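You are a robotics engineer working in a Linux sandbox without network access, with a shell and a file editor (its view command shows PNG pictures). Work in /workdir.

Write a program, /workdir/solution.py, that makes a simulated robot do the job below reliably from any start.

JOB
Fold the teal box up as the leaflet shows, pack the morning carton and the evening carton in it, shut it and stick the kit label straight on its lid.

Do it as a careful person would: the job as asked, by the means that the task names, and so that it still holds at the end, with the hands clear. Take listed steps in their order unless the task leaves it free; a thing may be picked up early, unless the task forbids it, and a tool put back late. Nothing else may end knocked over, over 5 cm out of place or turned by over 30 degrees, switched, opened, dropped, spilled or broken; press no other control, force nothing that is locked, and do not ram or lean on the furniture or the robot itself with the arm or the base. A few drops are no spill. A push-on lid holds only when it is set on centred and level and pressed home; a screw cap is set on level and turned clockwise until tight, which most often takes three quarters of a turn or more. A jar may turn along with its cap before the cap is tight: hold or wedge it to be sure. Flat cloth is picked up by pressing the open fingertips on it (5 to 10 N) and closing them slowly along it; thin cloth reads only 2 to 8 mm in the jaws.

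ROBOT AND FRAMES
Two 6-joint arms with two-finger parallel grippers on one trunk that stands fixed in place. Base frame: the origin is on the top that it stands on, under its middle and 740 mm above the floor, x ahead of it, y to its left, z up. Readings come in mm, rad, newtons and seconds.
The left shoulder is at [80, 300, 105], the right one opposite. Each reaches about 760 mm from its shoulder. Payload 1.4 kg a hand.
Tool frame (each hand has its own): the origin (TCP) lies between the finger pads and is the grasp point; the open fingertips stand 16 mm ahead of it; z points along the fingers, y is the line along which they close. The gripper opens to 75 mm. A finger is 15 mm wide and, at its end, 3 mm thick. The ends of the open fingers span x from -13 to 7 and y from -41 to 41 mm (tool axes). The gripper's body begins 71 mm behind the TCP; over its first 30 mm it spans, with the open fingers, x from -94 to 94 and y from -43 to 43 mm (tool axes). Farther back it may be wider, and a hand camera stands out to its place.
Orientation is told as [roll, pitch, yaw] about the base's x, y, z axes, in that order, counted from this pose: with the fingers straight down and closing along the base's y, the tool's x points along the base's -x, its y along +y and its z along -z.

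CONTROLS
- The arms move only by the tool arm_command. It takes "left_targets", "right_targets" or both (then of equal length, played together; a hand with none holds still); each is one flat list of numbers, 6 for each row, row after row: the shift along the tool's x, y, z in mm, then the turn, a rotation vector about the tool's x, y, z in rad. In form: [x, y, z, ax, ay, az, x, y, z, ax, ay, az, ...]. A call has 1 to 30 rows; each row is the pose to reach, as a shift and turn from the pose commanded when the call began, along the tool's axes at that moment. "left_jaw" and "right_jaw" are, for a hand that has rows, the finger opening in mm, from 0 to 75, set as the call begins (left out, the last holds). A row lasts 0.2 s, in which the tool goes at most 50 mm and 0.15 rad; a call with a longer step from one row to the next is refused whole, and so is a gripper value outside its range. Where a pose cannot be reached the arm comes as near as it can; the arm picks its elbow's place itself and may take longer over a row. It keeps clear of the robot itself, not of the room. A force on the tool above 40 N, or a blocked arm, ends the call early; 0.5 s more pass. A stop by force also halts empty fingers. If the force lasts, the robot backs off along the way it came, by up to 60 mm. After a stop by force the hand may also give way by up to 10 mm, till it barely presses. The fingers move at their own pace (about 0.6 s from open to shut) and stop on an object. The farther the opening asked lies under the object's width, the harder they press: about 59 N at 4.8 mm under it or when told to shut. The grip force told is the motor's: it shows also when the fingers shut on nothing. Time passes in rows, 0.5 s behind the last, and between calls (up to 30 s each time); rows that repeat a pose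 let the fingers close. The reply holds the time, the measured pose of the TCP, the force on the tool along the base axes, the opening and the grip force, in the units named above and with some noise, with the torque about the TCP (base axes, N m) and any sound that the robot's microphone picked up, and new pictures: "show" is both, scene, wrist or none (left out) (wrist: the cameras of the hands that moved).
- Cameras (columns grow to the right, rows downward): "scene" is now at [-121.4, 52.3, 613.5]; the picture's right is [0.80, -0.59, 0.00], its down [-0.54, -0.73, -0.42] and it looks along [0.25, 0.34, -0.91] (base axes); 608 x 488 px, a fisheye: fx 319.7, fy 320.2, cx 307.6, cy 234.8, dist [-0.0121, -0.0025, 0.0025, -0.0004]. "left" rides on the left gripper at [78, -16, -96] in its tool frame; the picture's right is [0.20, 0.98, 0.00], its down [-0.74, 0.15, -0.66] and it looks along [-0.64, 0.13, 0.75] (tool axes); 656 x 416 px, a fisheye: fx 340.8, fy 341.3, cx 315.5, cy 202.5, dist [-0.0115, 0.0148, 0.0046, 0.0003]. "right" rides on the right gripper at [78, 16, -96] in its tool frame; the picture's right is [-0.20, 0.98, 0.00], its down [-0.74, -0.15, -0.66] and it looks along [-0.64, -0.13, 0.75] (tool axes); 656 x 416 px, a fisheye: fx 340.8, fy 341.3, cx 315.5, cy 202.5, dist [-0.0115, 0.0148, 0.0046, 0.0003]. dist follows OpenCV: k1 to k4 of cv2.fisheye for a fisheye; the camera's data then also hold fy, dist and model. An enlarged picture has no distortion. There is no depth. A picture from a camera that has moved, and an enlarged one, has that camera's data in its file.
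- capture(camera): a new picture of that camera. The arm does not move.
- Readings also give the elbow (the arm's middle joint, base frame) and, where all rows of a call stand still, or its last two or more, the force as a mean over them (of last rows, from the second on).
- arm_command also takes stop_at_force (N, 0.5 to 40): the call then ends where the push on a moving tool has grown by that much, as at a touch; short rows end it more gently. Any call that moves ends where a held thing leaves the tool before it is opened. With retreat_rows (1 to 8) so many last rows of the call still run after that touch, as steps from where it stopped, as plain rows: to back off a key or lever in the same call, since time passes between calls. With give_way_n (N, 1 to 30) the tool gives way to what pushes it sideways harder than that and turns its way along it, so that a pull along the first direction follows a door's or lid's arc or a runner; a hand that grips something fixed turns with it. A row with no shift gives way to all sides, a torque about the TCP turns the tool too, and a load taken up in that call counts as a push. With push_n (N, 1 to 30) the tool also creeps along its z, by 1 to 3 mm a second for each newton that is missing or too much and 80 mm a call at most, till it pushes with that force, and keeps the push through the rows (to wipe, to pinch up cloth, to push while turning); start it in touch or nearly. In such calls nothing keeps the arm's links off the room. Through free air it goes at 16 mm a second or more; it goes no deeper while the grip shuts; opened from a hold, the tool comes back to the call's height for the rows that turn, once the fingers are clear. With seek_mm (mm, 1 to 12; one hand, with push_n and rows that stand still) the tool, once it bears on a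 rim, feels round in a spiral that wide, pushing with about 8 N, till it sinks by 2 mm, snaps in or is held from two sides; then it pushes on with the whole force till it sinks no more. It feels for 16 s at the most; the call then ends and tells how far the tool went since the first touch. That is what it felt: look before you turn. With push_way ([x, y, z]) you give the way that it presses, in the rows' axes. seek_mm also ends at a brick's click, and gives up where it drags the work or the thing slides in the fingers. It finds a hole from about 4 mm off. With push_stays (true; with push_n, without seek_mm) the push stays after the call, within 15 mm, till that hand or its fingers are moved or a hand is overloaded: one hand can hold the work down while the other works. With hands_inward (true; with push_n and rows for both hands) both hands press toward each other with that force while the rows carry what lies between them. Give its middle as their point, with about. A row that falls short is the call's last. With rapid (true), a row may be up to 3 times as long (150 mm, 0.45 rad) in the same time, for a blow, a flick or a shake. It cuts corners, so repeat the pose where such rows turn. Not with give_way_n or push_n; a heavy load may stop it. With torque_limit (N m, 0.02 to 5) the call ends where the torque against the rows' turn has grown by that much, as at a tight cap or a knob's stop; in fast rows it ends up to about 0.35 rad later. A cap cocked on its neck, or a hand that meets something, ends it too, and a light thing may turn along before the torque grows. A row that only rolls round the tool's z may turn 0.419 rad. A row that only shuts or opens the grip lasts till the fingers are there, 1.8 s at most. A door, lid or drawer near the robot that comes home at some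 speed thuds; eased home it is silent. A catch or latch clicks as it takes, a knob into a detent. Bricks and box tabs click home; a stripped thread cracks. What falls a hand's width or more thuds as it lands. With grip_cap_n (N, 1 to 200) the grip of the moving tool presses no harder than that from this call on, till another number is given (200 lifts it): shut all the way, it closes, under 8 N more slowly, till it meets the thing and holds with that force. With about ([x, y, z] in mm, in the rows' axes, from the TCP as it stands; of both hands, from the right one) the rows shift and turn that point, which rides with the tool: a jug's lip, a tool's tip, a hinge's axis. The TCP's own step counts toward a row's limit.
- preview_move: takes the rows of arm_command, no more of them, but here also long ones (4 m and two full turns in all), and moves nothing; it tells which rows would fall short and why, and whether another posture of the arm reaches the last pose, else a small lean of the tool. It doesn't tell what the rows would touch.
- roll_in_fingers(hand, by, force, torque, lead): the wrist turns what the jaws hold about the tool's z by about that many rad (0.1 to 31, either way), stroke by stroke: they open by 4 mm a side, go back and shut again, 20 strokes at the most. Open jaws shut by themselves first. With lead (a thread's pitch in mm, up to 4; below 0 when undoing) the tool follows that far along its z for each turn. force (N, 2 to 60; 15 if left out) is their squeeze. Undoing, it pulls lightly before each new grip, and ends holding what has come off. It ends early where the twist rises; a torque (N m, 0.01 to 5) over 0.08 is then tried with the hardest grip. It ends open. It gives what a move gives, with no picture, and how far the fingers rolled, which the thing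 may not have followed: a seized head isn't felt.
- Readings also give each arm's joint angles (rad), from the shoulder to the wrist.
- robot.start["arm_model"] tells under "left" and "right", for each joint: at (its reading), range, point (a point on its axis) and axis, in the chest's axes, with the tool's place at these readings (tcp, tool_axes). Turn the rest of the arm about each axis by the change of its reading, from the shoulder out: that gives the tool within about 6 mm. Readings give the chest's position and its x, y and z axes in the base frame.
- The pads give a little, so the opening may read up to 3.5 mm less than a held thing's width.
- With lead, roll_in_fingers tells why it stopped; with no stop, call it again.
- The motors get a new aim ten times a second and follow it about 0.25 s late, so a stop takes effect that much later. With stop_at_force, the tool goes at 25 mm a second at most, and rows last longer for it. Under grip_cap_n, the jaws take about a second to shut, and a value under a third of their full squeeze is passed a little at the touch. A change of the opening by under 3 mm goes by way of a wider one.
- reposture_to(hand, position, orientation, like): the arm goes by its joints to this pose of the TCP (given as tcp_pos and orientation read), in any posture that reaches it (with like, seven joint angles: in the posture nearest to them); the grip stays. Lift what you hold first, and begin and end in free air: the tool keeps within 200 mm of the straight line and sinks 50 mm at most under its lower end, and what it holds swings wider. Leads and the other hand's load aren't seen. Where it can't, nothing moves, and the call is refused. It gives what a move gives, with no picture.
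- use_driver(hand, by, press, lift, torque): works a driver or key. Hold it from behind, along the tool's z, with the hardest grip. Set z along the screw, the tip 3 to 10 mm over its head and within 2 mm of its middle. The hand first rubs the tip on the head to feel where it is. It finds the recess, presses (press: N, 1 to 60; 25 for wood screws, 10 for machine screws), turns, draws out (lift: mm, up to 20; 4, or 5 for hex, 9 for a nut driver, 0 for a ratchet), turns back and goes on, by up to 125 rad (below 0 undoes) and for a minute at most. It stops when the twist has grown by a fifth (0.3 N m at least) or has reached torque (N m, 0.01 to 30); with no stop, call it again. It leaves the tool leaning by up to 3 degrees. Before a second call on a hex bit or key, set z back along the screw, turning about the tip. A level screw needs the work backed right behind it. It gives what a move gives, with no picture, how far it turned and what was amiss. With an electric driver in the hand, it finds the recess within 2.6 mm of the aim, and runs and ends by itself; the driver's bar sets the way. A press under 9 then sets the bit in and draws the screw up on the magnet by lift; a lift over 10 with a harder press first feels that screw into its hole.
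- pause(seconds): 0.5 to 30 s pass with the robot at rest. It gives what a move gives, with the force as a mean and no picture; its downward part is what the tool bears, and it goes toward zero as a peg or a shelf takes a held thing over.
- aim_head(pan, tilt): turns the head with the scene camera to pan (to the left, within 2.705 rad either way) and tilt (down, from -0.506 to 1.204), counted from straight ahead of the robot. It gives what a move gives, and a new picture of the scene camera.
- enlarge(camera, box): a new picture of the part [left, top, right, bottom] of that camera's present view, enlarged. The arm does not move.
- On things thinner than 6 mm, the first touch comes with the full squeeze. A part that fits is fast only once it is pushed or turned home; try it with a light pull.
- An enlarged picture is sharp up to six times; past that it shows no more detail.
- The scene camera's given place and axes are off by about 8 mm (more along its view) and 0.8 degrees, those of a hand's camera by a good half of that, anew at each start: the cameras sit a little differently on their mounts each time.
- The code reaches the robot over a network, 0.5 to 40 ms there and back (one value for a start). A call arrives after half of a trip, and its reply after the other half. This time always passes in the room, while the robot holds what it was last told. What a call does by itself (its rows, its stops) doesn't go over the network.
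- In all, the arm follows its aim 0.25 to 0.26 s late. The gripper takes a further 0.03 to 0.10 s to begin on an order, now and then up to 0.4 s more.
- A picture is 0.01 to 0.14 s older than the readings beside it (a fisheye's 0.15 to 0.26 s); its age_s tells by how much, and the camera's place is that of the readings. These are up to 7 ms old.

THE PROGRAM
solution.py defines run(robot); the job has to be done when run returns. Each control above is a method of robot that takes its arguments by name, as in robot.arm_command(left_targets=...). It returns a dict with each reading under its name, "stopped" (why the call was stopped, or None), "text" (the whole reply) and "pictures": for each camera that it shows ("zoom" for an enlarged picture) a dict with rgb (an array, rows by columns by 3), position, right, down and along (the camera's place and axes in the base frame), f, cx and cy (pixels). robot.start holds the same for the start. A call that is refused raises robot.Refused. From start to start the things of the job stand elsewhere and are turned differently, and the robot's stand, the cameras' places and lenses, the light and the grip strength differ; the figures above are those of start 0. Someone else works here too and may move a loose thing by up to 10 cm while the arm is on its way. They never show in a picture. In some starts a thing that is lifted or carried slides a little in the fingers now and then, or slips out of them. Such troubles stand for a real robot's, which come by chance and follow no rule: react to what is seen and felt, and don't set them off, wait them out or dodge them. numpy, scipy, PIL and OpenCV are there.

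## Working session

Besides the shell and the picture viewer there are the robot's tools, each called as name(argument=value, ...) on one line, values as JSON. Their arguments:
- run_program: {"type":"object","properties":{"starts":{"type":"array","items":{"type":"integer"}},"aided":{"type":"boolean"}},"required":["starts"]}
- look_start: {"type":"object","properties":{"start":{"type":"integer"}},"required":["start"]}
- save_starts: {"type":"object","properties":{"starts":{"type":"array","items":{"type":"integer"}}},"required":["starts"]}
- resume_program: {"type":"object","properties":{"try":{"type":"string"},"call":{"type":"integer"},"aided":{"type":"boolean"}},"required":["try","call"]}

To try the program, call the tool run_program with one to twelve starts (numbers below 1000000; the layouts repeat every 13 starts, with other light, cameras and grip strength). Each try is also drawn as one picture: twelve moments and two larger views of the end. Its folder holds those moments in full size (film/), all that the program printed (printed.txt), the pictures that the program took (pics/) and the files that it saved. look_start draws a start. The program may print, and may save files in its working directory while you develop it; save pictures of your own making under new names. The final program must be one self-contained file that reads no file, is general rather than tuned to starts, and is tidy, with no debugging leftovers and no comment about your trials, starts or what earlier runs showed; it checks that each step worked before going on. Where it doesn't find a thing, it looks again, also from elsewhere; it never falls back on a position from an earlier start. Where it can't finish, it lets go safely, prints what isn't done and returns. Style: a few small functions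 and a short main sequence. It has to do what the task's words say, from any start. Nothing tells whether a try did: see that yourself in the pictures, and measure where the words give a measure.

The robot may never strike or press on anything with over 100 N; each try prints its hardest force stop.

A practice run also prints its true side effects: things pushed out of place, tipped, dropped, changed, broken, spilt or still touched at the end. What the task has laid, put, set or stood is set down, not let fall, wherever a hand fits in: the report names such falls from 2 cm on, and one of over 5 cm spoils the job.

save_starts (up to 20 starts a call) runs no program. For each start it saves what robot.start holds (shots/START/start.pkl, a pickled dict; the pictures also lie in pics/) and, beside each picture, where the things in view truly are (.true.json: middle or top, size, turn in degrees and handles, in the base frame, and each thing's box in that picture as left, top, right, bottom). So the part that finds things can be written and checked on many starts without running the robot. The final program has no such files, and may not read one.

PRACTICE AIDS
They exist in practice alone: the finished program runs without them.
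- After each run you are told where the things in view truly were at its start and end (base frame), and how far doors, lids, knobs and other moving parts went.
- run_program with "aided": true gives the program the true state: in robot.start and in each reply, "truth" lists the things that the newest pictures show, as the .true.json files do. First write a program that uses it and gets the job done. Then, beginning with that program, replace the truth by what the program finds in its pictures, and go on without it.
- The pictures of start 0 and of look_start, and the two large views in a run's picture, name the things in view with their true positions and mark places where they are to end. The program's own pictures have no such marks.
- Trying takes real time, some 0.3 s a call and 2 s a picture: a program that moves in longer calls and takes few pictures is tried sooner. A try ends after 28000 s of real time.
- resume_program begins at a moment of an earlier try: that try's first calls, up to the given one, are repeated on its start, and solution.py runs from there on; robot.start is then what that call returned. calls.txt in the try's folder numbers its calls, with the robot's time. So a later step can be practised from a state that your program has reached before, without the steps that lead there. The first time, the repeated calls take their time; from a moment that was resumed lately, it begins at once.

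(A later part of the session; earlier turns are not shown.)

View /workdir/pics/m.png

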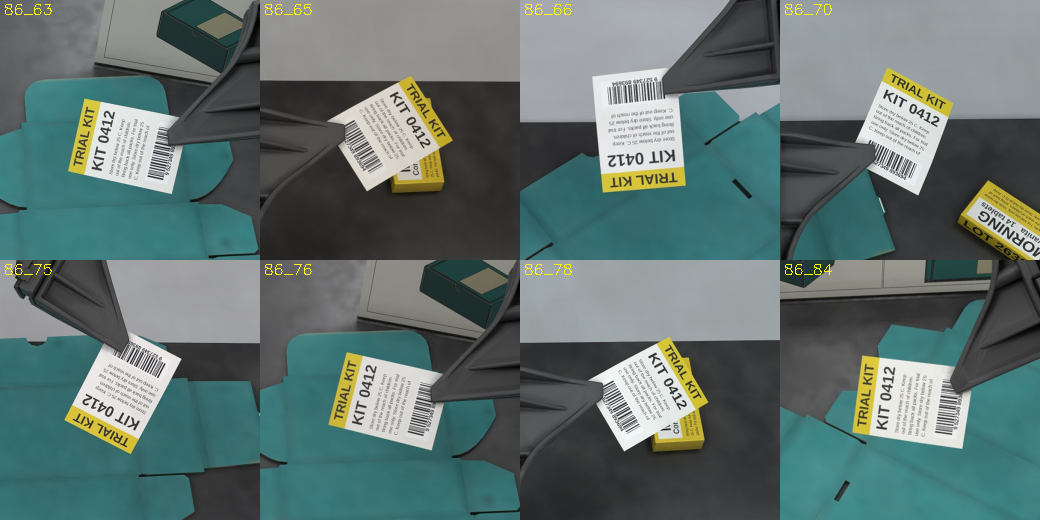

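```bash
cd /workdir/dev; grep -n "MORE" *.py | grep -v -e whole.py -e final.py; sed -n 55,80p fake.py; cat fk.sh; cat build.py; python3 build.py; wc -l final.py; cat label.py
```

```text
label.py:25:    lift = lift * globals().get("MORE", 1)  # dev
x2.py:6:    whole.MORE=1 if NO()<76 else 1.5
    def aim_head(s,**k): s.n+=1;return s.st
    def capture(s,**k): s.n+=1;return s.st
    def enlarge(s,**k): s.n+=1;return dict(s.st,pictures={'zoom':s.start['pictures']['scene']})
FAST=1
EDGE=[350,305,320,320,405,315,405,300,315,322,367,405,320]
def setup(rig,no):
    rig.box,rig.things=lab.truths(no);rig.borders=0*whole.LANES+EDGE[no]
    if no in (4,6,11):
        L=whole.LANES;c,x,k={4:(-7,406,-.05),6:(-100,410,-.035),11:(-292,360,.23)}[no];rig.borders=np.where(abs(L-c)>208,616,x+k*(L-c));rig.walls=[(x+135,y,140,265,.45) for x,y in zip(rig.borders[::4],L[::4]) if x<480]
if __name__=='__main__':
    W=whole;lab.Lab.fake=True;play=W.Rig.play;check=W.Rig.check
    def played(r,paths,*a,**k): play(r,paths,*a,**k);r.robot.watch(paths)
    lab.Lab.play=played;lab.Lab.check=lambda r,g,c:check(r,g or any(w in c for w in('grasp missed','click','slipped','blocked','between the')),c)
    V=type('V',(),{'score':1});W.get_bearings.__code__=(lambda rig:survey(rig)).__code__
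    W.survey=lambda rig:(setup(rig,rig.robot.no),rig.park());W.locate=lambda r,p=(),**k:None;W.Arm.look=lambda a:V;W.look_at=lambda *a:V;W.recognise=lambda v,n,g,*a:g;W.fit_held_label=lambda f,v,r:inverse(f)@r;W.is_shut=lambda r:True
    if not os.environ.get('LAY'):
        def lay(rig,steps): merit=W.all_of(*(W.any_of(*(W.judge(rig,h,st,35) for h in SIDE)) for st in steps));s,rig.box=W.best_place(rig,lambda P:merit(P)-30*(1-P[...,0,1]),rig.box if rig.box[0,1]>.6 else place(np.median(rig.borders)-110,rig.box[1,3]/2,-np.pi/2));rig.note(f'goal {s:.0f} {place_of(rig.box)*[1,1,57.3]}')
        W.lay_out=lay
    for no in (range(13) if sys.argv[1]=='all' else map(int,sys.argv[1].split(','))):
        os.makedirs(f'/tmp/fake_start{no}',exist_ok=True);os.chdir(f'/tmp/fake_start{no}')
        f=Fake(no);lab.run(f,*sys.argv[2:3],most=0)
        f.report('end');print(no,'calls',f.n,'time',round(f.t),'box',place_of(f.rig.box))
    if IMS:
        from mont import mont;mont(IMS,4,400)
#!/bin/sh
cd /workdir/dev; python3 build.py; export OMP_NUM_THREADS=1
python3 fake.py $1 $3 > /tmp/a.txt 2>&1 & python3 fake.py $2 $3 > /tmp/b.txt 2>&1; wait; cat /tmp/a.txt /tmp/b.txt | cut -c1-170
for n in $(echo $1,$2 | tr , ' '); do echo -n "$n: "; grep -E '>>|better|goal|grasp|tight|presser' /tmp/fake_start$n/out.txt | awk '{if($2==">>"){if(p!="")printf "%s; ",p; n=$3; p=($5<6)?n" "$4" "$5:""} else if($2=="better"){p=($4<6)?n" "$3" "$4:""} else if($2=="tight") printf "tight%s@%s; ",$4,$1; else if($3<8||($2=="grasp"&&NF>5&&($3<42||$4<3))) printf "%s %s %s; ",$2,$3,$4} END{print p}'; done
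"""build.py: joins the modules into dev/whole.py (with dev lines) and dev/final.py (without)"""
import re
MODS='kin box see cal rig find plan lay fold side pack lid label main'.split()
def build(dev):
    tops,parts=[],[]
    for m in MODS:
        L=[]
        for l in open(f'/workdir/dev/{m}.py').read().split('\n'):
            if re.match(r'from \w+ import \*',l) or (l.endswith('# dev') and not dev): continue
            if re.match(r'(import|from) ',l): tops.append(l.replace('  # top',''))
            else: L.append(l)
        parts.append('\n'.join(L).strip('\n'))
    key=lambda l:(l.startswith('from'),l)
    std=sorted((l for l in set(tops) if not re.search('cv2|numpy|scipy',l)),key=key);ext=sorted(set(tops)-set(std),key=key)
    head='"""Folds the teal box up, packs the two cartons in it, shuts it and sticks the kit label on its lid."""\n'
    s=head+'\n'.join(std)+'\n\n'+'\n'.join(ext)+'\n\n'+'\n\n\n'.join(parts)+'\n'
    return re.sub(r'\n\n\n+(?=    )','\n\n',s)
open('/workdir/dev/whole.py','w').write(build(True));open('/workdir/dev/final.py','w').write(build(False))
2333 final.py
from lid import *

# ---- The label ----

LABEL_PLACE = shift(20, 0, LID_TOP)
# The openings by which the fingers close on the label, so that the lower one keeps its place, and the share of its lift at each.
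CLOSING = [(0.3, 42), (0.5, 34), (0.7, 26), (0.9, 19), (1, 12), (1, 6), (1, 0)]
# The ways to lay the label: its turn on the lid and the hand's tilt.
FLIPS, TILTS = grid((0, np.pi), np.radians((35, 43, 51, 60)))


def label_spot(azimuth):
    """Where the fingertips pinch the label, with y along the fingers."""
    return shift(np.clip(20 * azimuth, -15, 15), -28 - 5 * abs(np.sin(azimuth))) @ turn("z", azimuth)


def pinching(tilt, camera, jaw=0):
    """The hand's pose about its lower fingertip, with its camera to the right (1) or to the left (-1)."""
    return turn("x", tilt) @ aim([0, 0, 16], -Z, camera * X) @ shift(y=-camera * jaw / 2)


def scoop(azimuth, tilt, camera):
    """A pose to look at the label from, four to get a finger under its overhang, and those that bend that up to the fingers' slope."""
    low, lift, spot = -2 - 15 / np.tan(tilt), 3 + 8 * np.cos(tilt), label_spot(azimuth)
    lift = lift * globals().get("MORE", 1)  # dev
    under = [spot @ shift(0, y, z) @ pinching(tilt, camera, 50) for y, z in ((-28, 16), (-28, low), (0, low), (0, 1))]
    before = shift(0, 25 * abs(np.sin(azimuth)), 24) @ under[0] @ shift(z=-25)
    return np.array([before, *under] + [shift(0, share * lift / 3, share * lift) @ spot @ pinching(tilt, camera, jaw) for share, jaw in CLOSING])


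def laying(target, spot, tilt, camera, share=0, jaw=0):
    """The hand's pose with the label's far edge at its place; at share 1 the label is straight, at 0 it lies flat."""
    reach, slope = carry(inverse(spot), outline("label"))[:, 1].max(), share * (np.pi / 2 - tilt)
    return target @ spot @ shift(0, reach * (1 - np.cos(slope)), reach * np.sin(slope) + 3.5) @ pinching(tilt, camera, jaw)


def label_presser(arm):
    """A function that gives stations on the label, with the hand turned so that it has most room beside the other one."""
    def at(stance, x, y, above=0, force=0):
        return on_lid(arm, x + arm.side * LABEL_PLACE[0, 3], y, above + 2, force, stance)

    def room(stance):
        poses = np.array([at(stance, *where)[0] for where in ((12, 0), (12, 0, 30), *zip(*grid((20, -20), (31, -31))))])
        return min(*arm.room(poses), *hands_gap(arm, poses[:2], arm.other.goal), 18) - abs(stance[0] - 30) / 10 - abs(stance[2]) / 50

    stance = max(itertools.product((15, 30, 45), (-12, 12), (-45, 0, 45, 90, 135)), key=room)
    arm.rig.note(f"presser {room(stance):.0f} {stance}")  # dev
    return partial(at, stance)


def feeder_gap(spheres):
    return block_gap(spheres, (0, 38, -50), (60, 61, 50))


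def hands_gap(arm, own, other):
    return gap(*(balls(hand, joints(hand, T))[..., 1:13, :] for hand, T in ((arm.hand, own), (arm.other.hand, other))))


def laying_merits(arm, spot, camera, places):
    """How good each way to lay the label is, with the box at each of the places."""
    targets = places[..., None, :, :] @ LABEL_PLACE @ turn("z", FLIPS)
    low, high = laying(targets, spot, TILTS, camera), shift(z=25) @ laying(targets, spot, TILTS, camera, 1)
    presser = places[..., None, :, :] @ inverse(arm.rig.box) @ on_lid(arm.other, 12 - arm.side * LABEL_PLACE[0, 3], 0)[0]
    out = targets @ spot @ shift(0, -45, 32) @ pinching(TILTS, camera)
    room = np.min([arm.room(low), arm.room(high), arm.room(out) + 5, np.minimum(hands_gap(arm, low, presser), arm.other.room(presser)) + 10], 0)
    return np.minimum(room, 15) + 20 * (TILTS - 1) + 2 * np.cos(FLIPS)


def feeder_under(rig, label):
    """The pose that the label had on its feeder, if it has only been shifted on it since."""
    return rig.feeder if length((rig.feeder - label)[:3, 3]) < 40 else label


def list_scoops(rig, label):
    """The ways to take the label from its feeder, the best first: merit, poses, arm, spot and the camera's side."""
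    options, tilts, feeder = [], np.radians(np.arange(30, 76, 5)), feeder_under(rig, label)
    for arm, azimuth, camera in itertools.product(rig.arms.values(), np.radians(np.arange(-110, 111, 10)), (1, -1)):
        poses = label @ scoop(azimuth, tilts, camera)
        poses[0] = true_pose(arm.hand, arm.errors, looking := within_ranges(arm.hand, arm.joints(poses[0])))
        own = balls(arm.hand, joints(arm.hand, poses))[..., 1:, :]
        room = np.min([body_gap(balls(arm.hand, looking)), *arm.room(poses[1:]), *feeder_gap(seen_from(feeder, own))], 0)
        finger = feeder_gap(seen_from(feeder, as_balls(carry(poses[3][:, None], (FINGER_EDGE[:-1] + 25 * Y) * [1, camera, 1]))))
        # Steep fingers push the label away rather than lift it, and an arm is inexact far over on the other side.
        against = 70 * np.maximum(0.77 - tilts, 0) + max(arm.side * label[1, 3] - 220, 0) / 4
        merits = np.minimum(room, 6) + np.minimum(room, 13) + 4 * np.minimum(finger, 2) + 20 * tilts - against
        options.append((*best(zip(merits, inverse(label) @ poses.swapaxes(0, 1))), arm, label_spot(azimuth), camera))
    return sorted(options, key=lambda option: -option[0])


def suits_label(rig):
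    """A function that tells how good places of the box are for sticking the label on."""
    scoops = list_scoops(rig, rig.things["label"])[:6]
    return lambda places: np.max([merit - scoops[0][0] + laying_merits(*held, places).max(-1) for merit, _, *held in scoops], 0)


def label_grasp(rig, label):
    merit, poses, arm, *held = best((merit + laying_merits(*held, rig.box).max(), poses, *held) for merit, poses, *held in list_scoops(rig, label))
    rig.note(f"grasp {merit:.0f} {laying_merits(arm, *held, rig.box).max():.0f} {arm.hand} {place_of(held[0]) * [1, 1, 57.3]} {np.degrees(np.arccos(-poses[0, 2, 2])):.0f}")  # dev
    return arm, 50, poses[0], poses[1:], *held


def fmt_label(rig, label):  # dev
    return [(t["centre"], t["yaw"], t.get("tilt")) for t in rig.state.get("truth", []) if t["name"] == "kit label"]  # dev
  # dev
  # dev
def take_label(rig):
    arm, poses, spot, camera = approach(rig, "label", lambda label: label_grasp(rig, label))
    label = rig.things["label"]
    rig.feeder = feeder_under(rig, label)
    arm.move(*label @ poses[:4], step=6)
    rig.note("scooped", arm)  # dev
    for pose, (_, jaw) in zip(label @ poses[4:], CLOSING):
        arm.move(pose, jaw=jaw, step=4, rest=1)
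        rig.note(f"closing {fmt_label(rig, label)}", arm)  # dev
    arm.leave(arm.goal, label @ shift(0, 20, 62) @ poses[-1], step=4)
    rig.note(f"taken {fmt_label(rig, label)}", arm)  # dev
    return arm, spot, camera


def find_label(rig, guess, most=40):
    seen = recognise(view := look_at(rig, carry(guess, outline("label")), 25), "label", guess, 25, range(-most, most + 1, 8))
    rig.note(f"label {view.score:.2f} {None if seen is None else place_of(inverse(guess) @ seen) * [1, 1, 57.3]}")  # dev
    rig.check(seen is not None, "the label is lost")
    return view, seen


def fit_held_label(fingers, view, rough):
    """The label's pose about the fingertips, by the edges that it shows as it hangs from them in an arc."""
    corners, scale = outline("label")[:4], view.lens["f"] / length((fingers - view.pose)[:3, 3])
    rim = np.linspace(corners, np.roll(corners, 1, 0), 14)[1:-1].reshape(-1, 3)
    outward = np.sign(rim) * np.isclose(np.abs(rim), corners.max(0))
    paper = grey_closing(np.minimum(view.red, view.green), int(4 * scale)) / 255

    def held(v):
        return inverse(fingers) @ rough @ place(*v[:3] * [8, 8, 0.2])

    def hanging(v, points):
        flat, way = carry(held(v), points), unit((turn("z", 0.3 * v[3]) @ held(v))[:3, 3])
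        reach = (flat @ way).clip(0)[:, None]
        slope = 0.04 * v[4] + 0.0015 * (1 + v[5]) * reach
        return view.pixels(carry(fingers, flat + reach * ((np.cos(slope) - 1) * way - np.sin(slope) * Z)))

    def misfit(v):
        inside, outside = (sample(soft, hanging(v, rim + side * blur * outward), 0) for side in (-1, 1))
        return 0.03 * v @ v + (outside - inside).sum()

    v = np.zeros(6)
    for blur in (5, 2.5, 1):
        soft = cv2.GaussianBlur(paper, (0, 0), blur * scale)
        v = minimize(misfit, v, method="Powell", options={"xtol": 1e-2, "ftol": 1e-4}).x
    return held(v)


def show_label(arm, spot, camera):
    """Holds the label to the head's camera with the lid behind it, and tells where the fingertips truly pinch it."""
    rig, eye, lid = arm.rig, arm.rig.scene.pose[:3, 3], carry(arm.rig.box, LID_TOP * Z)
    yaw, slope, roll = np.radians(grid(np.arange(0, 360, 15), (10, 25, 40), (-30, -15, 0, 15, 30)))
    fingers = shift(*lid + 85 * unit(eye - lid)) @ turn("z", yaw) @ turn("x", -slope) @ turn("y", roll) @ shift(*-inverse(spot)[:3, 3])
    poses = fingers @ pinching(np.pi / 2, camera)
    own, sight = balls(arm.hand, joints(arm.hand, poses))[..., 1:, :], as_balls(np.linspace(lid + 110 * unit(eye - lid), eye, 30))
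    room = np.minimum(arm.room(poses), block_gap(seen_from(rig.box, own), (0, 0, 30), (90, 58, 30)) - 5)
    merits = 2 * np.minimum(room, 12) + np.minimum(gap(own, sight), 35) + 60 * fingers[:, :3, 2] @ unit(eye - lid)
    for last in (False, True):
        arm.travel(poses[chosen := merits.argmax()])
        held = arm.pose @ inverse(pinching(np.pi / 2, camera))
        try:
            return inverse(fit_held_label(held, *find_label(rig, held @ inverse(spot), 56)))
        except Trouble:
            merits -= 30 * (np.cos(yaw - yaw[chosen]) > 0.8)
            if last:
                raise


def lay_label(arm, spot, camera):
    """Lays the label down from its far edge on; the other hand pins it while the fingers draw out."""
    rig, presser = arm.rig, arm.other
    _, target, tilt = best(zip(laying_merits(arm, spot, camera, rig.box), LABEL_PLACE @ turn("z", FLIPS), TILTS))
    bring_to_box(arm, shift(z=25) @ laying(target, spot, tilt, camera, 1))
    target = rig.box @ shift(y=LID_TOP * np.cos(np.radians(rig.folds["back"]))) @ target
    rig.note(f"held {place_of(spot) * [1, 1, 57.3]} tilt {np.degrees(tilt):.0f} merit {_:.0f}")  # dev
    arm.move(*[shift(z=z) @ laying(target, spot, tilt, camera, 1) for z in (20, 8)], step=6)
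    arm.move(*[laying(target, spot, tilt, camera, share) for share in np.linspace(1, 0, 9)], step=4)
    on_label = label_presser(presser)
    presser.travel(on_label(12, 0, 30), jaw=1)
    presser.move(on_label(12, 0, 6), on_label(12, 0), on_label(12, 0, 0, 7), step=6)
    rig.note(f"pinned {fmt_label(rig, 0)}", arm, presser)  # dev
    out = [(target @ spot @ shift(0, y, z) @ pinching(tilt, camera, 12), 0 * Z) for y, z in ((0, 4.5), (-35, 5.5), (-45, 32))]
    rig.presser, arm.load = presser, []
    arm.will_leave((out[1], 12), (out[2], 12))
    arm.move(out[0], jaw=12, rest=2)
    arm.leave(*out[1:], step=3)


def press_label(arm):
    """Presses the label on spot by spot, since a stroke would drag the box along."""
    on_label = label_presser(arm)
    arm.travel(on_label(12, 0, 30), jaw=1)
    for x, y in zip(*grid((20, -20), (0, 31, -31))):
        arm.leave(on_label(x, y, 8), on_label(x, y), on_label(x, y, 0, 6), on_label(x, y, 0, 6), on_label(x, y, 8), step=12)
    arm.rise(30)
```

```bash
cd /workdir/dev; cat main.py; nproc; python3 -m pyflakes final.py 2>&1 | head -30
```

```text
from label import *

# ---- The job ----

# A picture that shows something unforeseen may also leave the reckoning without an answer.
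MISHAPS = (Trouble, ValueError, IndexError, cv2.error)


def list_holds(rig):
    """The ways to hold the box, as arm and grip, each with a function that tells how good places of the box are for it."""
    fronts = [on_front_end] * any(rig.folds.get(ear, 0) < 74 for hand in SIDE for ear in ears(hand)) + [on_front]
    return {(arm, grip): judge(rig, hand, lambda stand_in: take_hold(stand_in, grip)) for hand, arm in rig.arms.items()
            for grip in fronts + [on_side] * int(rig.folds.get(hand + " outer", 0) > 80)}


def stopover(rig, goal, first, last):
    """A place on the box's way to a goal, such that the way there has the first merit and the way on the last."""
    def worth(places):
        return sum(np.min([merit(blend(end, places, share)) for share in (0.25, 0.5, 0.75, 1)], 0).clip(max=10)
                   for end, merit in ((rig.box, first), (goal, last)))

    halfway = blend(rig.box, goal, 0.5)
    return halfway if worth(halfway) > 15 else best_place(rig, worth, halfway)[1]


def slide(arm, grip, merit, goal):
    """Takes hold of the box and slides it to a goal, or back if it is stopped on the way."""
    take_hold(arm, grip)
    start, halfway, held = arm.rig.box, stopover(arm.rig, goal, merit, merit), inverse(arm.rig.box) @ arm.goal
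    try:
        arm.move(*shift(z=2) @ [start, halfway, goal] @ held, (goal @ held, -8 * Z), step=12)
    except Trouble:
        arm.move(start @ held, step=12)
        raise
    finally:
        arm.rig.box = place(*place_of(arm.goal @ inverse(held)))
    arm.rig.note(f"slid {place_of(goal) * [1, 1, 57.3]}", arm)  # dev
    locate(arm.rig)


def move_box(rig, holds, goal, worker):
    """Slides the box to a goal, by preference not with the working hand; if need be the grip is changed on the way."""
    def liking(first, last):
        midway = max(holds[hold](blend(rig.box, goal, 0.5)) for hold in (first, last))
        room = min(holds[first](rig.box) - 8 * ill_luck(rig, (first[1], first[0].hand), rig.box), midway + 12, holds[last](goal), 6)
        return room + 3 * (first == last) + (first[0].grip is first[1]) + (last[0].hand != worker) + (last[1] is on_side) / 2

    first, last = max(itertools.product(holds, holds), key=lambda pair: liking(*pair))
    if first != last:
        slide(*first, holds[first], stopover(rig, goal, holds[first], holds[last]))
    slide(*last, holds[last], goal)


def is_closing(rig):
    """Whether the lid hangs over the walls, so that they can no longer be gripped."""
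    return rig.folds.get("lid", 0) > 12 and rig.folds.get("tuck", 0) > 0


def make_room(rig, merits):
    """The hand with the best merit, if need be after the box has been slid to a better place."""
    score, hand = best((merit(rig.box), hand) for hand, merit in merits.items())
    rig.note(f">> {getattr(__import__('sys')._getframe(1).f_locals.get('step'), '__name__', 'pack')} {hand} {score:.0f}")  # dev
    if score < 8 and rig.folds.get("front", 0) > 30 and not is_closing(rig):
        holds = list_holds(rig)
        better, goal, other = best((*best_place(rig, all_of(merit, any_of(*holds.values())), rig.box), hand) for hand, merit in merits.items())
        rig.note(f"better {other} {better:.0f} {place_of(goal) * [1, 1, 57.3]}")  # dev
        if better > score + 3:
            move_box(rig, holds, goal, other)
            return other
    return hand


def perform(rig, step, hands, panels, *demands):
    """Takes a step with the hand that has most room for it, and measures the panels that it is to fold."""
    hand = make_room(rig, {hand: all_of(judge(rig, hand, step), *demands) for hand in hands})
    rig.mishaps.append(((step, hand), rig.box))
    step(rig.arms[hand])
    rig.mishaps.pop()
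    for arm in (rig.arms[hand], rig.arms[hand].other):
        if not arm.grip:
            arm.park()
    locate(rig, panels)
    rig.save(rig.stage)  # dev


def fold(rig, panel, least, step):
    """Folds a panel unless it stands at an angle already, and once more if it springs back too far."""
    for slack in (0, 4):
        if rig.folds.get(panel, 0) < least - slack:
            perform(rig, step, [hand for hand in SIDE if hand in panel] or SIDE, [panel])
    rig.check(rig.folds[panel] > least - 12, f"the {panel} panel springs back")


def get_bearings(rig):
    survey(rig)
    calibrate(rig)
    survey(rig)
    locate(rig)


def fold_walls(rig):
    """Before a standing leaflet there is no room to tip the box until its lid is raised all the way."""
    if not rig.folds.get("back"):
        lay_out(rig, [lift_lid, bend_back] + ([] if rig.walls else [bend_front, grip_front]))
        rig.save(rig.stage)  # dev
    fold(rig, "back", 8, lift_lid)
    fold(rig, "back", 35, bend_back)
    if rig.folds.get("front", 0) < 30 and not rig.folds.get("base"):
        if rig.walls and rig.folds["back"] < 60:
            lay_out(rig, [raise_back])
            fold(rig, "back", 60, raise_back)
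        lay_out(rig, [bend_front, grip_front])
    fold(rig, "front", 35, bend_front)
    fold(rig, "back", 68, raise_back)


def first_hand(rig):
    """The hand on whose side the box had better be closed first."""
    def worst(hand, other):
        return min(best_place(rig, judge(rig, *task), rig.box)[0]
                   for task in ((hand, raise_side), (hand, close_first_side), (other, close_second_side)))

    return max(itertools.permutations(SIDE), key=lambda hands: worst(*hands))


def ears(hand):
    return [hand + " front ear", hand + " back ear"]


def fold_ears(rig, hand):
    for ear, step in zip(ears(hand), (fold_front_ear, fold_back_ear)):
        fold(rig, ear, 78, step)


def fold_side(rig, hand, close):
    """The far ears serve to prop the walls, so they are folded first, and anew if they have been splayed."""
    for side in (rig.arms[hand].other.hand, hand):
        if rig.folds.get(side + " outer", 0) < 30:
            fold_ears(rig, side)
    if rig.folds.get(hand + " outer", 0) < 30:
        fold(rig, hand + " outer", 36, raise_side)
    if not rig.arms[hand].clicked or rig.folds[hand + " outer"] < 75:
        perform(rig, close, [hand], [hand + " outer"])
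    rig.check(rig.folds[hand + " outer"] > 75, f"the {hand} side springs open")
    rig.folds.update(dict.fromkeys(side_panels(hand) + ears(hand), 90))


def pack_carton(rig, name, height):
    rig.park()
    if name not in rig.things:
        if is_packed(rig, name, height):
            return
        rig.things.update(search(rig, [name]))
    make_room(rig, {hand: suits_carton(arm, rig.things[name], height) for hand, arm in rig.arms.items()})
    rig.park()
    pack(rig, name, height)
    rig.park()
    rig.check(is_packed(rig, name, height), f"the {name} carton is not in the box")


def shut_box(rig):
    """A lid that has come open again is taken up where it stands."""
    if not is_closing(rig):
        for hand in SIDE:
            fold(rig, hand + " wing", 86, fold_wing)
        if rig.folds.get("tuck", 0) < 40:
            perform(rig, fold_tuck, SIDE, ["lid"])
    elif is_shut(rig):
        return
    perform(rig, shut_lid, SIDE, [], suits_label(rig))
    rig.check(is_shut(rig), "the lid springs open")


def place_label(rig):
    """A label that is in the fingers or on the lid already is not fetched again."""
    if not rig.presser:
        arm, spot, camera = rig.label_grip or take_label(rig)
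        rig.label_grip, arm.load = None, [(4, x, 0, 50, 35) for x in (-20, 20)]
        locate(rig)
        rig.label_grip = arm, show_label(arm, spot, camera), camera
        lay_label(*rig.label_grip)


def stick_label(rig):
    """Presses the label on, and tells by how many degrees it lies askew."""
    rig.presser.other.park()
    press_label(rig.presser)
    rig.park()
    locate(rig)
    yaw = place_of(inverse(rig.box) @ find_label(rig, rig.box @ LABEL_PLACE, 176)[1])[2]
    return abs(np.degrees(np.arctan(np.tan(yaw))))


def let_go(rig):
    """Gets both hands clear, whatever has just stopped them; a hand whose way back is barred looks for another."""
    for tried in range(6):
        try:
            for arm in rig.arms.values():
                arm.load = []
            return rig.park()
        except Trouble:
            rig.note(f"while letting go: {__import__('sys').exc_info()[1]}")  # dev
            if tried:
                arm = rig.arms[rig.mover]
                arm.trail = [(inverse(rig.box) @ shift(20 * tried, 0, 70) @ arm.goal, arm.jaw)] * (tried < 3)


def persist(rig, stage, *arguments, panels=(), tries=4):
    """Does a stage of the job; after a mishap it lets go, looks at the box and at these panels and takes the stage up again."""
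    if rig.skip(stage, arguments): return  # dev
    for tried in range(tries):
        try:
            if tried and rig.borders is not None:
                locate(rig, panels)
            return stage(rig, *arguments)
        except MISHAPS as mishap:
            print(f"At {rig.state['clock']:.0f} s: {str(mishap)[:90]}")
            rig.failed()  # dev
            let_go(rig)
            if tried == tries - 1:
                raise


def fold_up(rig):
    persist(rig, get_bearings)
    persist(rig, fold_walls, panels=["base", "back", "front"], tries=8)
    first, second = first_hand(rig)
    first, second = rig.__dict__.setdefault("order", (first, second))  # dev
    for hand, close in ((first, close_first_side), (second, close_second_side)):
        persist(rig, fold_side, hand, close, panels=side_panels(hand), tries=8)


def run(robot):
    rig, undone = Rig(robot), ["folding the box up", "packing the cartons", "shutting the box", "sticking the label on"]
    try:
        fold_up(rig)
        del undone[0]
        persist(rig, pack_carton, "morning", CARD)
        persist(rig, pack_carton, "evening", CARD + TOPS["morning"])
        del undone[0]
        persist(rig, shut_box, panels=["lid", "left wing", "right wing"], tries=6)
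        del undone[0]
        persist(rig, place_label, tries=6)
        rig.check(persist(rig, stick_label) < 6, "the label sticks askew")
    except MISHAPS as mishap:
        print(f"Stopped: {mishap}. Not done: {', '.join(undone)}.")
2
python3.13: No module named pyflakes
```

```bash
cd /workdir/dev; sed -i '/globals().get("MORE"/d' label.py; sed -i 's/W.is_shut=lambda r:True/W.is_shut=lambda r:True;W.show_label=lambda a,s,c:(a.rig.note("merits %s"%[(d,round(W.laying_merits(a,s@W.turn("z",np.radians(d)),c,a.rig.box).max())) for d in (-20,-12,-6,0,6,12,20)]),s)[1]/' fake.py; time sh fk.sh 11 4; grep -h -E "merits|grasp|held" /tmp/fake_start11/out.txt /tmp/fake_start4/out.txt; cat rig.py
```

```text
11 calls 340 time 861 box [286.7 -42.7  -1.3]
4 [193] dragged: Lf-0/morning -1.5, Lf+0/morning -0.9
4 [194] grasp 12 left 75.0 12: Lf-0/morning -1.5, Lf+0/morning -0.9
4 calls 320 time 804 box [271.  -19.6  -1.2]
11: grasp -6 left; pack left -5; grasp 6 left; pack left 5; 
4: goal 7 [129.8; grasp 3 left; grasp 12 left; pack left -8; grasp 19 left; pack left 5; 
[199] grasp -6 left 75.0 -6  
[209] grasp 6 left 75.0 6  
[285] rim held l:(80.2 -9.2 70.1) e(-4.2 0.3 6.4) F(-0.0 0.0 -10.9) w1.0  
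[312] grasp 62 18 right [  3.5 -28.9  10. ] 45  
[322] merits [(-20, -115), (-12, -65), (-6, -27), (0, 18), (6, 17), (12, 16), (20, 18)]  
[323] held [  3.5 -28.9  10. ] tilt 60 merit 18  
[190] grasp 3 left 1 -8  
[194] grasp 12 left 75.0 12  
[204] grasp 19 left 75.0 19  
[265] rim held r:(80.2 -9.2 70.1) e(-4.2 0.4 6.4) F(-0.0 0.0 -13.0) w1.0  
[292] grasp 64 18 right [ 10.5 -30.5  30. ] 51  
[302] merits [(-20, 16), (-12, 17), (-6, 18), (0, 18), (6, 18), (12, 18), (20, 18)]  
[303] held [ 10.5 -30.5  30. ] tilt 60 merit 18  
from cal import *
import re  # top
from scipy.sparse.csgraph import dijkstra  # top

# ---- Moving the arms ----

OPEN = 75.0
PARKED = np.array([-0.3, -0.3, 1.75, 1.1, 1.57, 0.0])
UPRIGHT = aim([0, 0, 0], -Z, -Y)
# Upright cylinders round the things, in their own frames: x, y and radius. The label stands for its feeder.
BULKS = {"label": [(0, -10, 42)] + [(x, y, 42) for x in (-28, 28) for y in (12, 68)],
         **dict.fromkeys(("morning", "evening"), [(-23, 0, 30), (23, 0, 30)])}


class Trouble(Exception):
    pass


def cheapest_way(postures, lack):
    """The best way from the first posture to the second by way of others, and the room that it lacks at its worst."""
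    costs, lacks = length((postures[:, None] - postures) * [1, 1, 1, 0.6, 0.5, 0.4]) + 0.1, {}
    while True:
        way, onward = [0], dijkstra(costs, indices=1, return_predecessors=True)[1]
        while way[-1] != 1:
            way.append(onward[way[-1]])
        legs = list(zip(way, way[1:]))
        if all(leg in lacks for leg in legs):
            return postures[way], max(lacks[leg] for leg in legs)
        a, b = min((leg for leg in legs if leg not in lacks), key=min)
        passed = np.linspace(postures[a], postures[b], 4 + int(14 * costs[a, b]))
        lacks[a, b] = lacks[b, a] = lack(passed[1:-1]).max()
        costs[a, b] = costs[b, a] = costs[a, b] + (lacks[a, b] / 6) ** 2


class Arm:
    """One arm, led through stations: true poses, each with the force that the fingertips are to exert there."""

    def __init__(self, rig, hand):
        self.rig, self.hand, self.errors = rig, hand, ERROR_MEAN
        self.side, self.mirror = -SIDE[hand], np.array([-SIDE[hand], 1, 1])
        self.jaw, self.grip, self.load, self.trail, self.springs, self.clicked, self.bias = OPEN, None, [], [], None, False, 0
        self.refused = np.full((1, 6), 9.0)
        self.hear(rig.state)
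        self.restart(self.read, lost=1)

    def restart(self, sent, lost):
        self.sent, self.wanted, self.drag, self.lost = sent, joints(self.hand, sent), np.zeros(6), lost
        self.goal, self.push = true_pose(self.hand, self.errors, self.wanted), np.zeros(3)

    def hear(self, state):
        self.read = rpy_pose(state[self.hand + "_tcp_pos"], state[self.hand + "_orientation"])
        self.q = joints(self.hand, self.read)
        self.width, self.squeeze = state[self.hand + "_gripper_width"], state[self.hand + "_gripper_force"]
        self.clicked |= "heard: click" in state.get("text", "")

    @property
    def other(self):
        return self.rig.arms["left" if self.hand == "right" else "right"]

    @property
    def strain(self):
        return joints(self.hand, self.sent) - FRICTION * self.drag - self.q

    @property
    def pose(self):
        return true_pose(self.hand, self.errors, self.q, STIFFNESS * self.strain)

    @property
    def felt(self):
        """The force that the fingertips exert, told by how far the soft joints give way."""
        return np.linalg.lstsq(levers(self.hand, self.q) / (STIFFNESS * FRICTION)[:, None], self.strain / FRICTION, rcond=None)[0]

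    def at(self, where, stance, point=TIP, push=(0, 0, 0), box=None):
        """A station for a point of the hand, in the box's frame, mirrored so that x points to this hand's own side.

        The stance gives in degrees the hand's lean outward, its lean to the front and its spin from the front outward.
        """
        (out, front, spin), box = np.radians(stance), self.rig.box if box is None else box
        T = shift(*self.mirror * where) @ turn("y", self.side * out) @ turn("x", front) @ turn("z", self.side * spin)
        return box @ T @ UPRIGHT @ shift(*-self.mirror[[1, 0, 2]] * point), box[:3, :3] @ (self.mirror * push)

    def where(self, point=TIP, pose=None):
        T = inverse(self.rig.box) @ (self.pose if pose is None else pose)
        return self.mirror * carry(T, self.mirror[[1, 0, 2]] * point)

    def lag(self, station):
        """How far the fingers have given way sideways from a station, in the axes that stations are given in."""
        behind = (inverse(self.pose) @ station[0])[:2, 3]
        return self.mirror * (self.rig.box[:3, :3].T @ self.pose[:3, :2] @ behind)

    def joints(self, T):
        return true_joints(self.hand, self.errors, T)

    def balls(self, q):
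        """The balls that cover this arm with its fingertips and its load."""
        tips = [(4, -3, s * max(self.jaw, self.width) / 2, 3, 14) for s in (1, -1)]
        return balls(self.hand, q, tips + self.load)

    def room(self, T, jaw=0):
        """Millimetres by which poses keep clear of the joints' limits, the robot itself, the table and the things about."""
        q, own = self.joints(T), balls(self.hand, joints(self.hand, T))[HAND_BALLS]
        height, parked = (own[..., 1:, 2] - own[..., 1:, 3]).min(-1), gap(own, balls(self.other.hand, PARKED)[UPPER_BALLS])
        own = np.concatenate([own, as_balls(carry(T[..., None, :, :], [(0, s * jaw / 2, 16) for s in (1, -1)]))], -2)
        # Postures near one that the robot has refused as too close to itself are taken to lack room.
        trust = 80 * length(q[..., None, :] - self.refused).min(-1) - 20
        fingers = np.vstack([(FINGER_EDGE + jaw / 2 * Y) * [1, s, 1] for s in (1, -1)])
        fingers = as_balls(carry(forward(self.hand, q)[..., None, :, :], fingers), 7)
        itself = np.min([body_gap(balls(self.hand, q)), plate_gap(fingers), trust, parked], 0)
        return np.min([leeway(q), itself, post_gap(own, self.rig.obstacles()), height + 8], 0)

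    def commands(self, path):
        """Joint commands that lead by as much as the joints' friction and the force will hold the arm back."""
        poses, pushes = (np.array(column) for column in zip(*path))
        wanted = within_ranges(self.hand, self.joints(poses))
        led = wanted + give(self.hand, wanted, pushes)
        for i, q in enumerate(wanted):
            self.drag, self.wanted = np.clip(self.drag + 3 * (q - self.wanted) / FRICTION, -1, 1), q
            led[i] += FRICTION * self.drag
        self.goal, self.push = path[-1]
        return np.vstack([joints(self.hand, self.sent), np.clip(led, LOW + 0.015, HIGH - 0.015)])

    def strides(self, way):
        """The steps between joint angles, each as a share of the longest that a row may be."""
        poses = forward(self.hand, way)
        return (length(to_row(inverse(poses[:-1]) @ poses[1:]).reshape(-1, 2, 3)) / [48, 0.143]).max(1)

    def way(self, stations, step=25.0):
        path = [(self.goal, self.push)]
        for station in stations:
            (T, push), (last, pushed) = station if isinstance(station, tuple) else (station, np.zeros(3)), path[-1]
            poses = between(last, T, step, least=length(push - pushed) / 2.5)
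            path += [(P, pushed + (push - pushed) * (i + 1) / len(poses)) for i, P in enumerate(poses)]
        return path[1:]

    def move(self, *stations, jaw=None, cap=200, step=25.0, rest=0):
        path = self.way(stations, step)
        if self.springs is None:
            self.trail += [(inverse(self.rig.box) @ T, self.jaw) for T, _ in [(self.goal, 0)] + path[1:-1:2]]
        self.rig.play({self: path + path[-1:] * rest}, jaw, cap)
        astray = length(carry(self.pose, TIP) - carry(self.goal, TIP)) > 9
        self.rig.check(length(self.felt) < length(self.push) + (11 if astray else 24), f"the {self.hand} hand is blocked")

    def pinch(self, cap, thinnest, thickest):
        self.move(self.goal, jaw=0, cap=cap, rest=6)
        self.rig.check(thinnest <= self.width <= thickest, f"the {self.hand} hand's grasp missed")

    def land(self, *stations):
        """Comes down on something with a light push, and makes sure that it is there."""
        self.move(*stations, step=5, rest=1)
        self.rig.check(self.pose[2, 3] > self.goal[2, 3] - 7, f"the {self.hand} hand finds nothing to bear on")

    def leave(self, *stations, **options):
        """Moves on to a place in free air, from which there is no need to go back."""
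        self.move(*stations, **options)
        self.trail, self.springs = [], None

    def rise(self, height, **options):
        self.leave(self.goal, shift(z=height) @ self.goal, **options)

    def will_leave(self, *steps, springs=()):
        """Lays down the stations and jaw openings by which the hand is to let go, and how folds will then spring back."""
        self.trail, self.springs = [(inverse(self.rig.box) @ station[0], jaw) for station, jaw in steps[::-1]], springs

    def release(self):
        """Gets clear of the box by the way that was laid down, or else by the way that the hand came."""
        if self.grip and self.push.any():
            self.move(self.goal)
        self.rig.folds.update(self.springs or {})
        self.grip, self.springs = None, None
        for jaw, steps in itertools.groupby(self.trail[::-1], key=lambda step: step[1]):
            poses = [self.rig.box @ T for T, _ in steps]
            self.rig.play({self: self.way([self.goal] * (1 if jaw == self.jaw else 4) + poses, 18)}, None if jaw == self.jaw else jaw)
            del self.trail[-len(poses):]

    def cut_trail(self):
        """Forgets the part of the way back that lies beyond where the hand has stopped."""
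        offs = [length(to_row(inverse(self.goal) @ self.rig.box @ T) * np.repeat([1, 60], 3)) for T, _ in self.trail]
        if self.springs is None and min(offs, default=99) < 35:
            del self.trail[max(np.argmin(offs), 1):]

    def clearance(self, q, about):
        """Millimetres by which postures keep clear of some balls, the things about, the table and the robot itself."""
        own, posts = self.balls(q), np.vstack([self.rig.obstacles(), (0, 0, 2000, 0, 0)])
        reach = carry(turn("z", SIDE[self.hand] * q[:, 0]), own[:, 1, :3] - [60, 300 * SIDE[self.hand], 0])[:, 0]
        return np.min([gap(own, about), post_gap(own, posts), body_gap(own) + 8, reach - 25], 0)

    def stopovers(self, ends):
        """Postures drawn back from both ends of a way, and more at random about it and toward the parked one."""
        T, draw = forward(self.hand, ends), self.rig.chance.uniform
        drawn = [joints(self.hand, shift(z=up) @ T @ shift(z=-back)) for up, back in ((50, 0), (0, 50), (50, 50), (0, 110))]
        along = ends[0] + draw(-0.3, 1.3, (300, 1)).clip(0, 1) * (ends[1] - ends[0])
        along[:, 1:] += draw(-1, 1, (300, 1)).clip(0) * (PARKED - along)[:, 1:]
        spare = np.array([0.1, 0.1, 0.1, 0.08, 0.45, 0.1])
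        return np.vstack([*drawn, along + draw(0.1, 1, (300, 1)) * draw(-0.8, 0.8, (300, 6))]).clip(LOW + spare, HIGH - spare)

    def route(self, end):
        """The postures by which the arm gets to the end on a short way with room to spare."""
        about = np.vstack([self.other.balls(self.other.q), as_balls(self.rig.card())])
        ends = np.array([self.wanted, end])
        least = self.clearance(ends, about) - 3

        def lack(q):
            needed = np.minimum((np.abs(q[:, None] - ends).max(2) * 40 + least).min(1), 25)
            return np.maximum(needed - self.clearance(q, about), 0)

        others = self.stopovers(ends)
        stops, short = cheapest_way(np.vstack([ends, others[lack(others) < 1][:70]]), lack)
        if short > 8: self.rig.note(f"tight route {short:.0f} {least}", self)  # dev
        self.rig.check(short < 22, f"the {self.hand} arm finds no free way")
        return stops

    def regain(self):
        """After a stop it is unsure what the arm was last told. A short move settles that; if it is refused, the next is longer."""
        q = joints(self.hand, shift(12 * (self.lost - 1), 0, 5 * self.lost) @ self.read)
        T, self.lost = forward(self.hand, np.clip(q, LOW + 0.04, HIGH - 0.04)), min(self.lost + 1, 5)
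        self.rig.call("reposture_to", hand=self.hand, position=T[:3, 3].tolist(), orientation=pose_rpy(T).tolist())
        self.restart(T, lost=0)

    def travel(self, station, jaw=None):
        """Lets go of the box and goes through free air to a station, joint by joint."""
        self.release()
        if self.lost:
            self.regain()
        self.jaw, end = self.jaw if jaw is None else jaw, self.joints(station[0] if isinstance(station, tuple) else station)
        self.rig.check(leeway(end) > -60, f"the {self.hand} hand cannot reach there")
        stops = self.route(within_ranges(self.hand, end))
        way = [np.linspace(a, b, int(15 * self.strides(np.linspace(a, b, 13)).max()) + 2)[1:] for a, b in zip(stops, stops[1:])]
        self.rig.play({self: [(T, np.zeros(3)) for T in true_pose(self.hand, self.errors, np.vstack(way))]}, jaw)

    def park(self, posture=PARKED):
        if np.abs(self.wanted - posture).max() > 0.15:
            self.travel(forward(self.hand, posture))

    def look(self):
        self.rig.call("pause", seconds=0.5)
        view = View(self.rig.robot.capture(camera=self.hand)["pictures"][self.hand])
        view.pose = self.pose @ mount(self.hand) @ from_row(self.errors[16:])
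        return view


class Rig:
    """The robot, and what is known of the box and of the things about it."""

    def __init__(self, robot):
        self.robot, self.state, self.chance = robot, robot.start, np.random.default_rng(0)
        self.arms = {hand: Arm(self, hand) for hand in SIDE}
        self.box, self.folds, self.things, self.mishaps, self.mover = SAME, {}, {}, [], None
        self.scene, self.scene_error, self.borders, self.walls = None, SAME, None, []
        self.feeder, self.label_grip, self.presser = SAME, None, None

    def note(self, *args, **kwargs): pass  # dev

    def check(self, good, complaint):
        if not good:
            raise Trouble(complaint)

    def will_sweep(self, **folds):
        """Tells a rehearsal of angles that panels are about to pass."""

    def call(self, control, **arguments):
        try:
            self.state = getattr(self.robot, control)(**arguments)
        except self.robot.Refused as refusal:
            raise Trouble(str(refusal)) from refusal
        for arm in self.arms.values():
            arm.hear(self.state)
        return self.state

    def obstacles(self):
        things = [(*carry(T, (x, y, 0))[:2], radius, T[2, 3], 0) for name, T in self.things.items() for x, y, radius in BULKS[name]]
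        return np.array(things + self.walls, float).reshape(-1, 5)

    def card(self):
        return carry(self.box, folded(self.folds, *list_spots()))

    def in_turn(self):
        """The arms in the order in which they let go: one that holds the box after one that works on it."""
        return sorted(self.arms.values(), key=lambda arm: (arm.grip is not None, arm.hand != self.mover))

    def park(self):
        for arm in self.in_turn():
            arm.park()

    def play(self, paths, jaw=None, cap=200):
        """Plays the arms' paths together; the jaw and the cap on its force are those of the first arm."""
        n, first = max(len(path) for path in paths.values()), next(iter(paths))
        ways = {arm: arm.commands((path + path[-1:] * n)[:n]) for arm, path in paths.items()}
        parts = np.floor(np.max([arm.strides(way) for arm, way in ways.items()], 0)).astype(int) + 1
        marks = np.cumsum(np.repeat(1 / parts, parts))
        order = {} if jaw is None else {first.hand + "_jaw": float(jaw), "grip_cap_n": cap}
        first.jaw, self.mover = first.jaw if jaw is None else jaw, first.hand
        for chunk in np.split(marks, range(30, len(marks), 30)):
            for arm, way in ways.items():
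                poses = forward(arm.hand, np.transpose([np.interp(chunk, range(n + 1), column) for column in way.T]))
                order[arm.hand + "_targets"], arm.sent = to_row(inverse(arm.sent) @ poses).ravel().tolist(), poses[-1]
            reply, order = self.call("arm_command", **order), {}
            if reply["stopped"] or re.search(rf"would meet|out of reach.*: row (\d+, )*{len(chunk)} \(", reply["text"]):
                return self.take_up(paths, chunk, reply["stopped"] or "a pose was out of reach")

    def take_up(self, paths, chunk, why):
        """A stop resets both arms' commands. They go on if all it means is that card has left fingers that carry nothing."""
        before = {arm: (arm.goal, arm.push) for arm in self.arms.values()}
        for arm in before:
            arm.restart(arm.read, lost=1)
        stop = re.search(r"row (\d+) \((\w+) hand\).*left the tool", why)
        if not stop or self.arms[stop[2]].load or self.arms[stop[2]].grip:
            for arm in paths:
                arm.cut_trail()
                if re.search(arm.hand + " hand out of reach.*would meet", self.state["text"]):
                    arm.refused = np.vstack([arm.refused, arm.q])
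            raise Trouble(why)
        done = int(chunk[min(int(stop[1]), len(chunk)) - 1])
        self.play({arm: arm.way(paths.get(arm, [])[done:] or [station]) for arm, station in before.items()})
real	2m54.502s
user	5m19.328s
sys	0m3.498s
```

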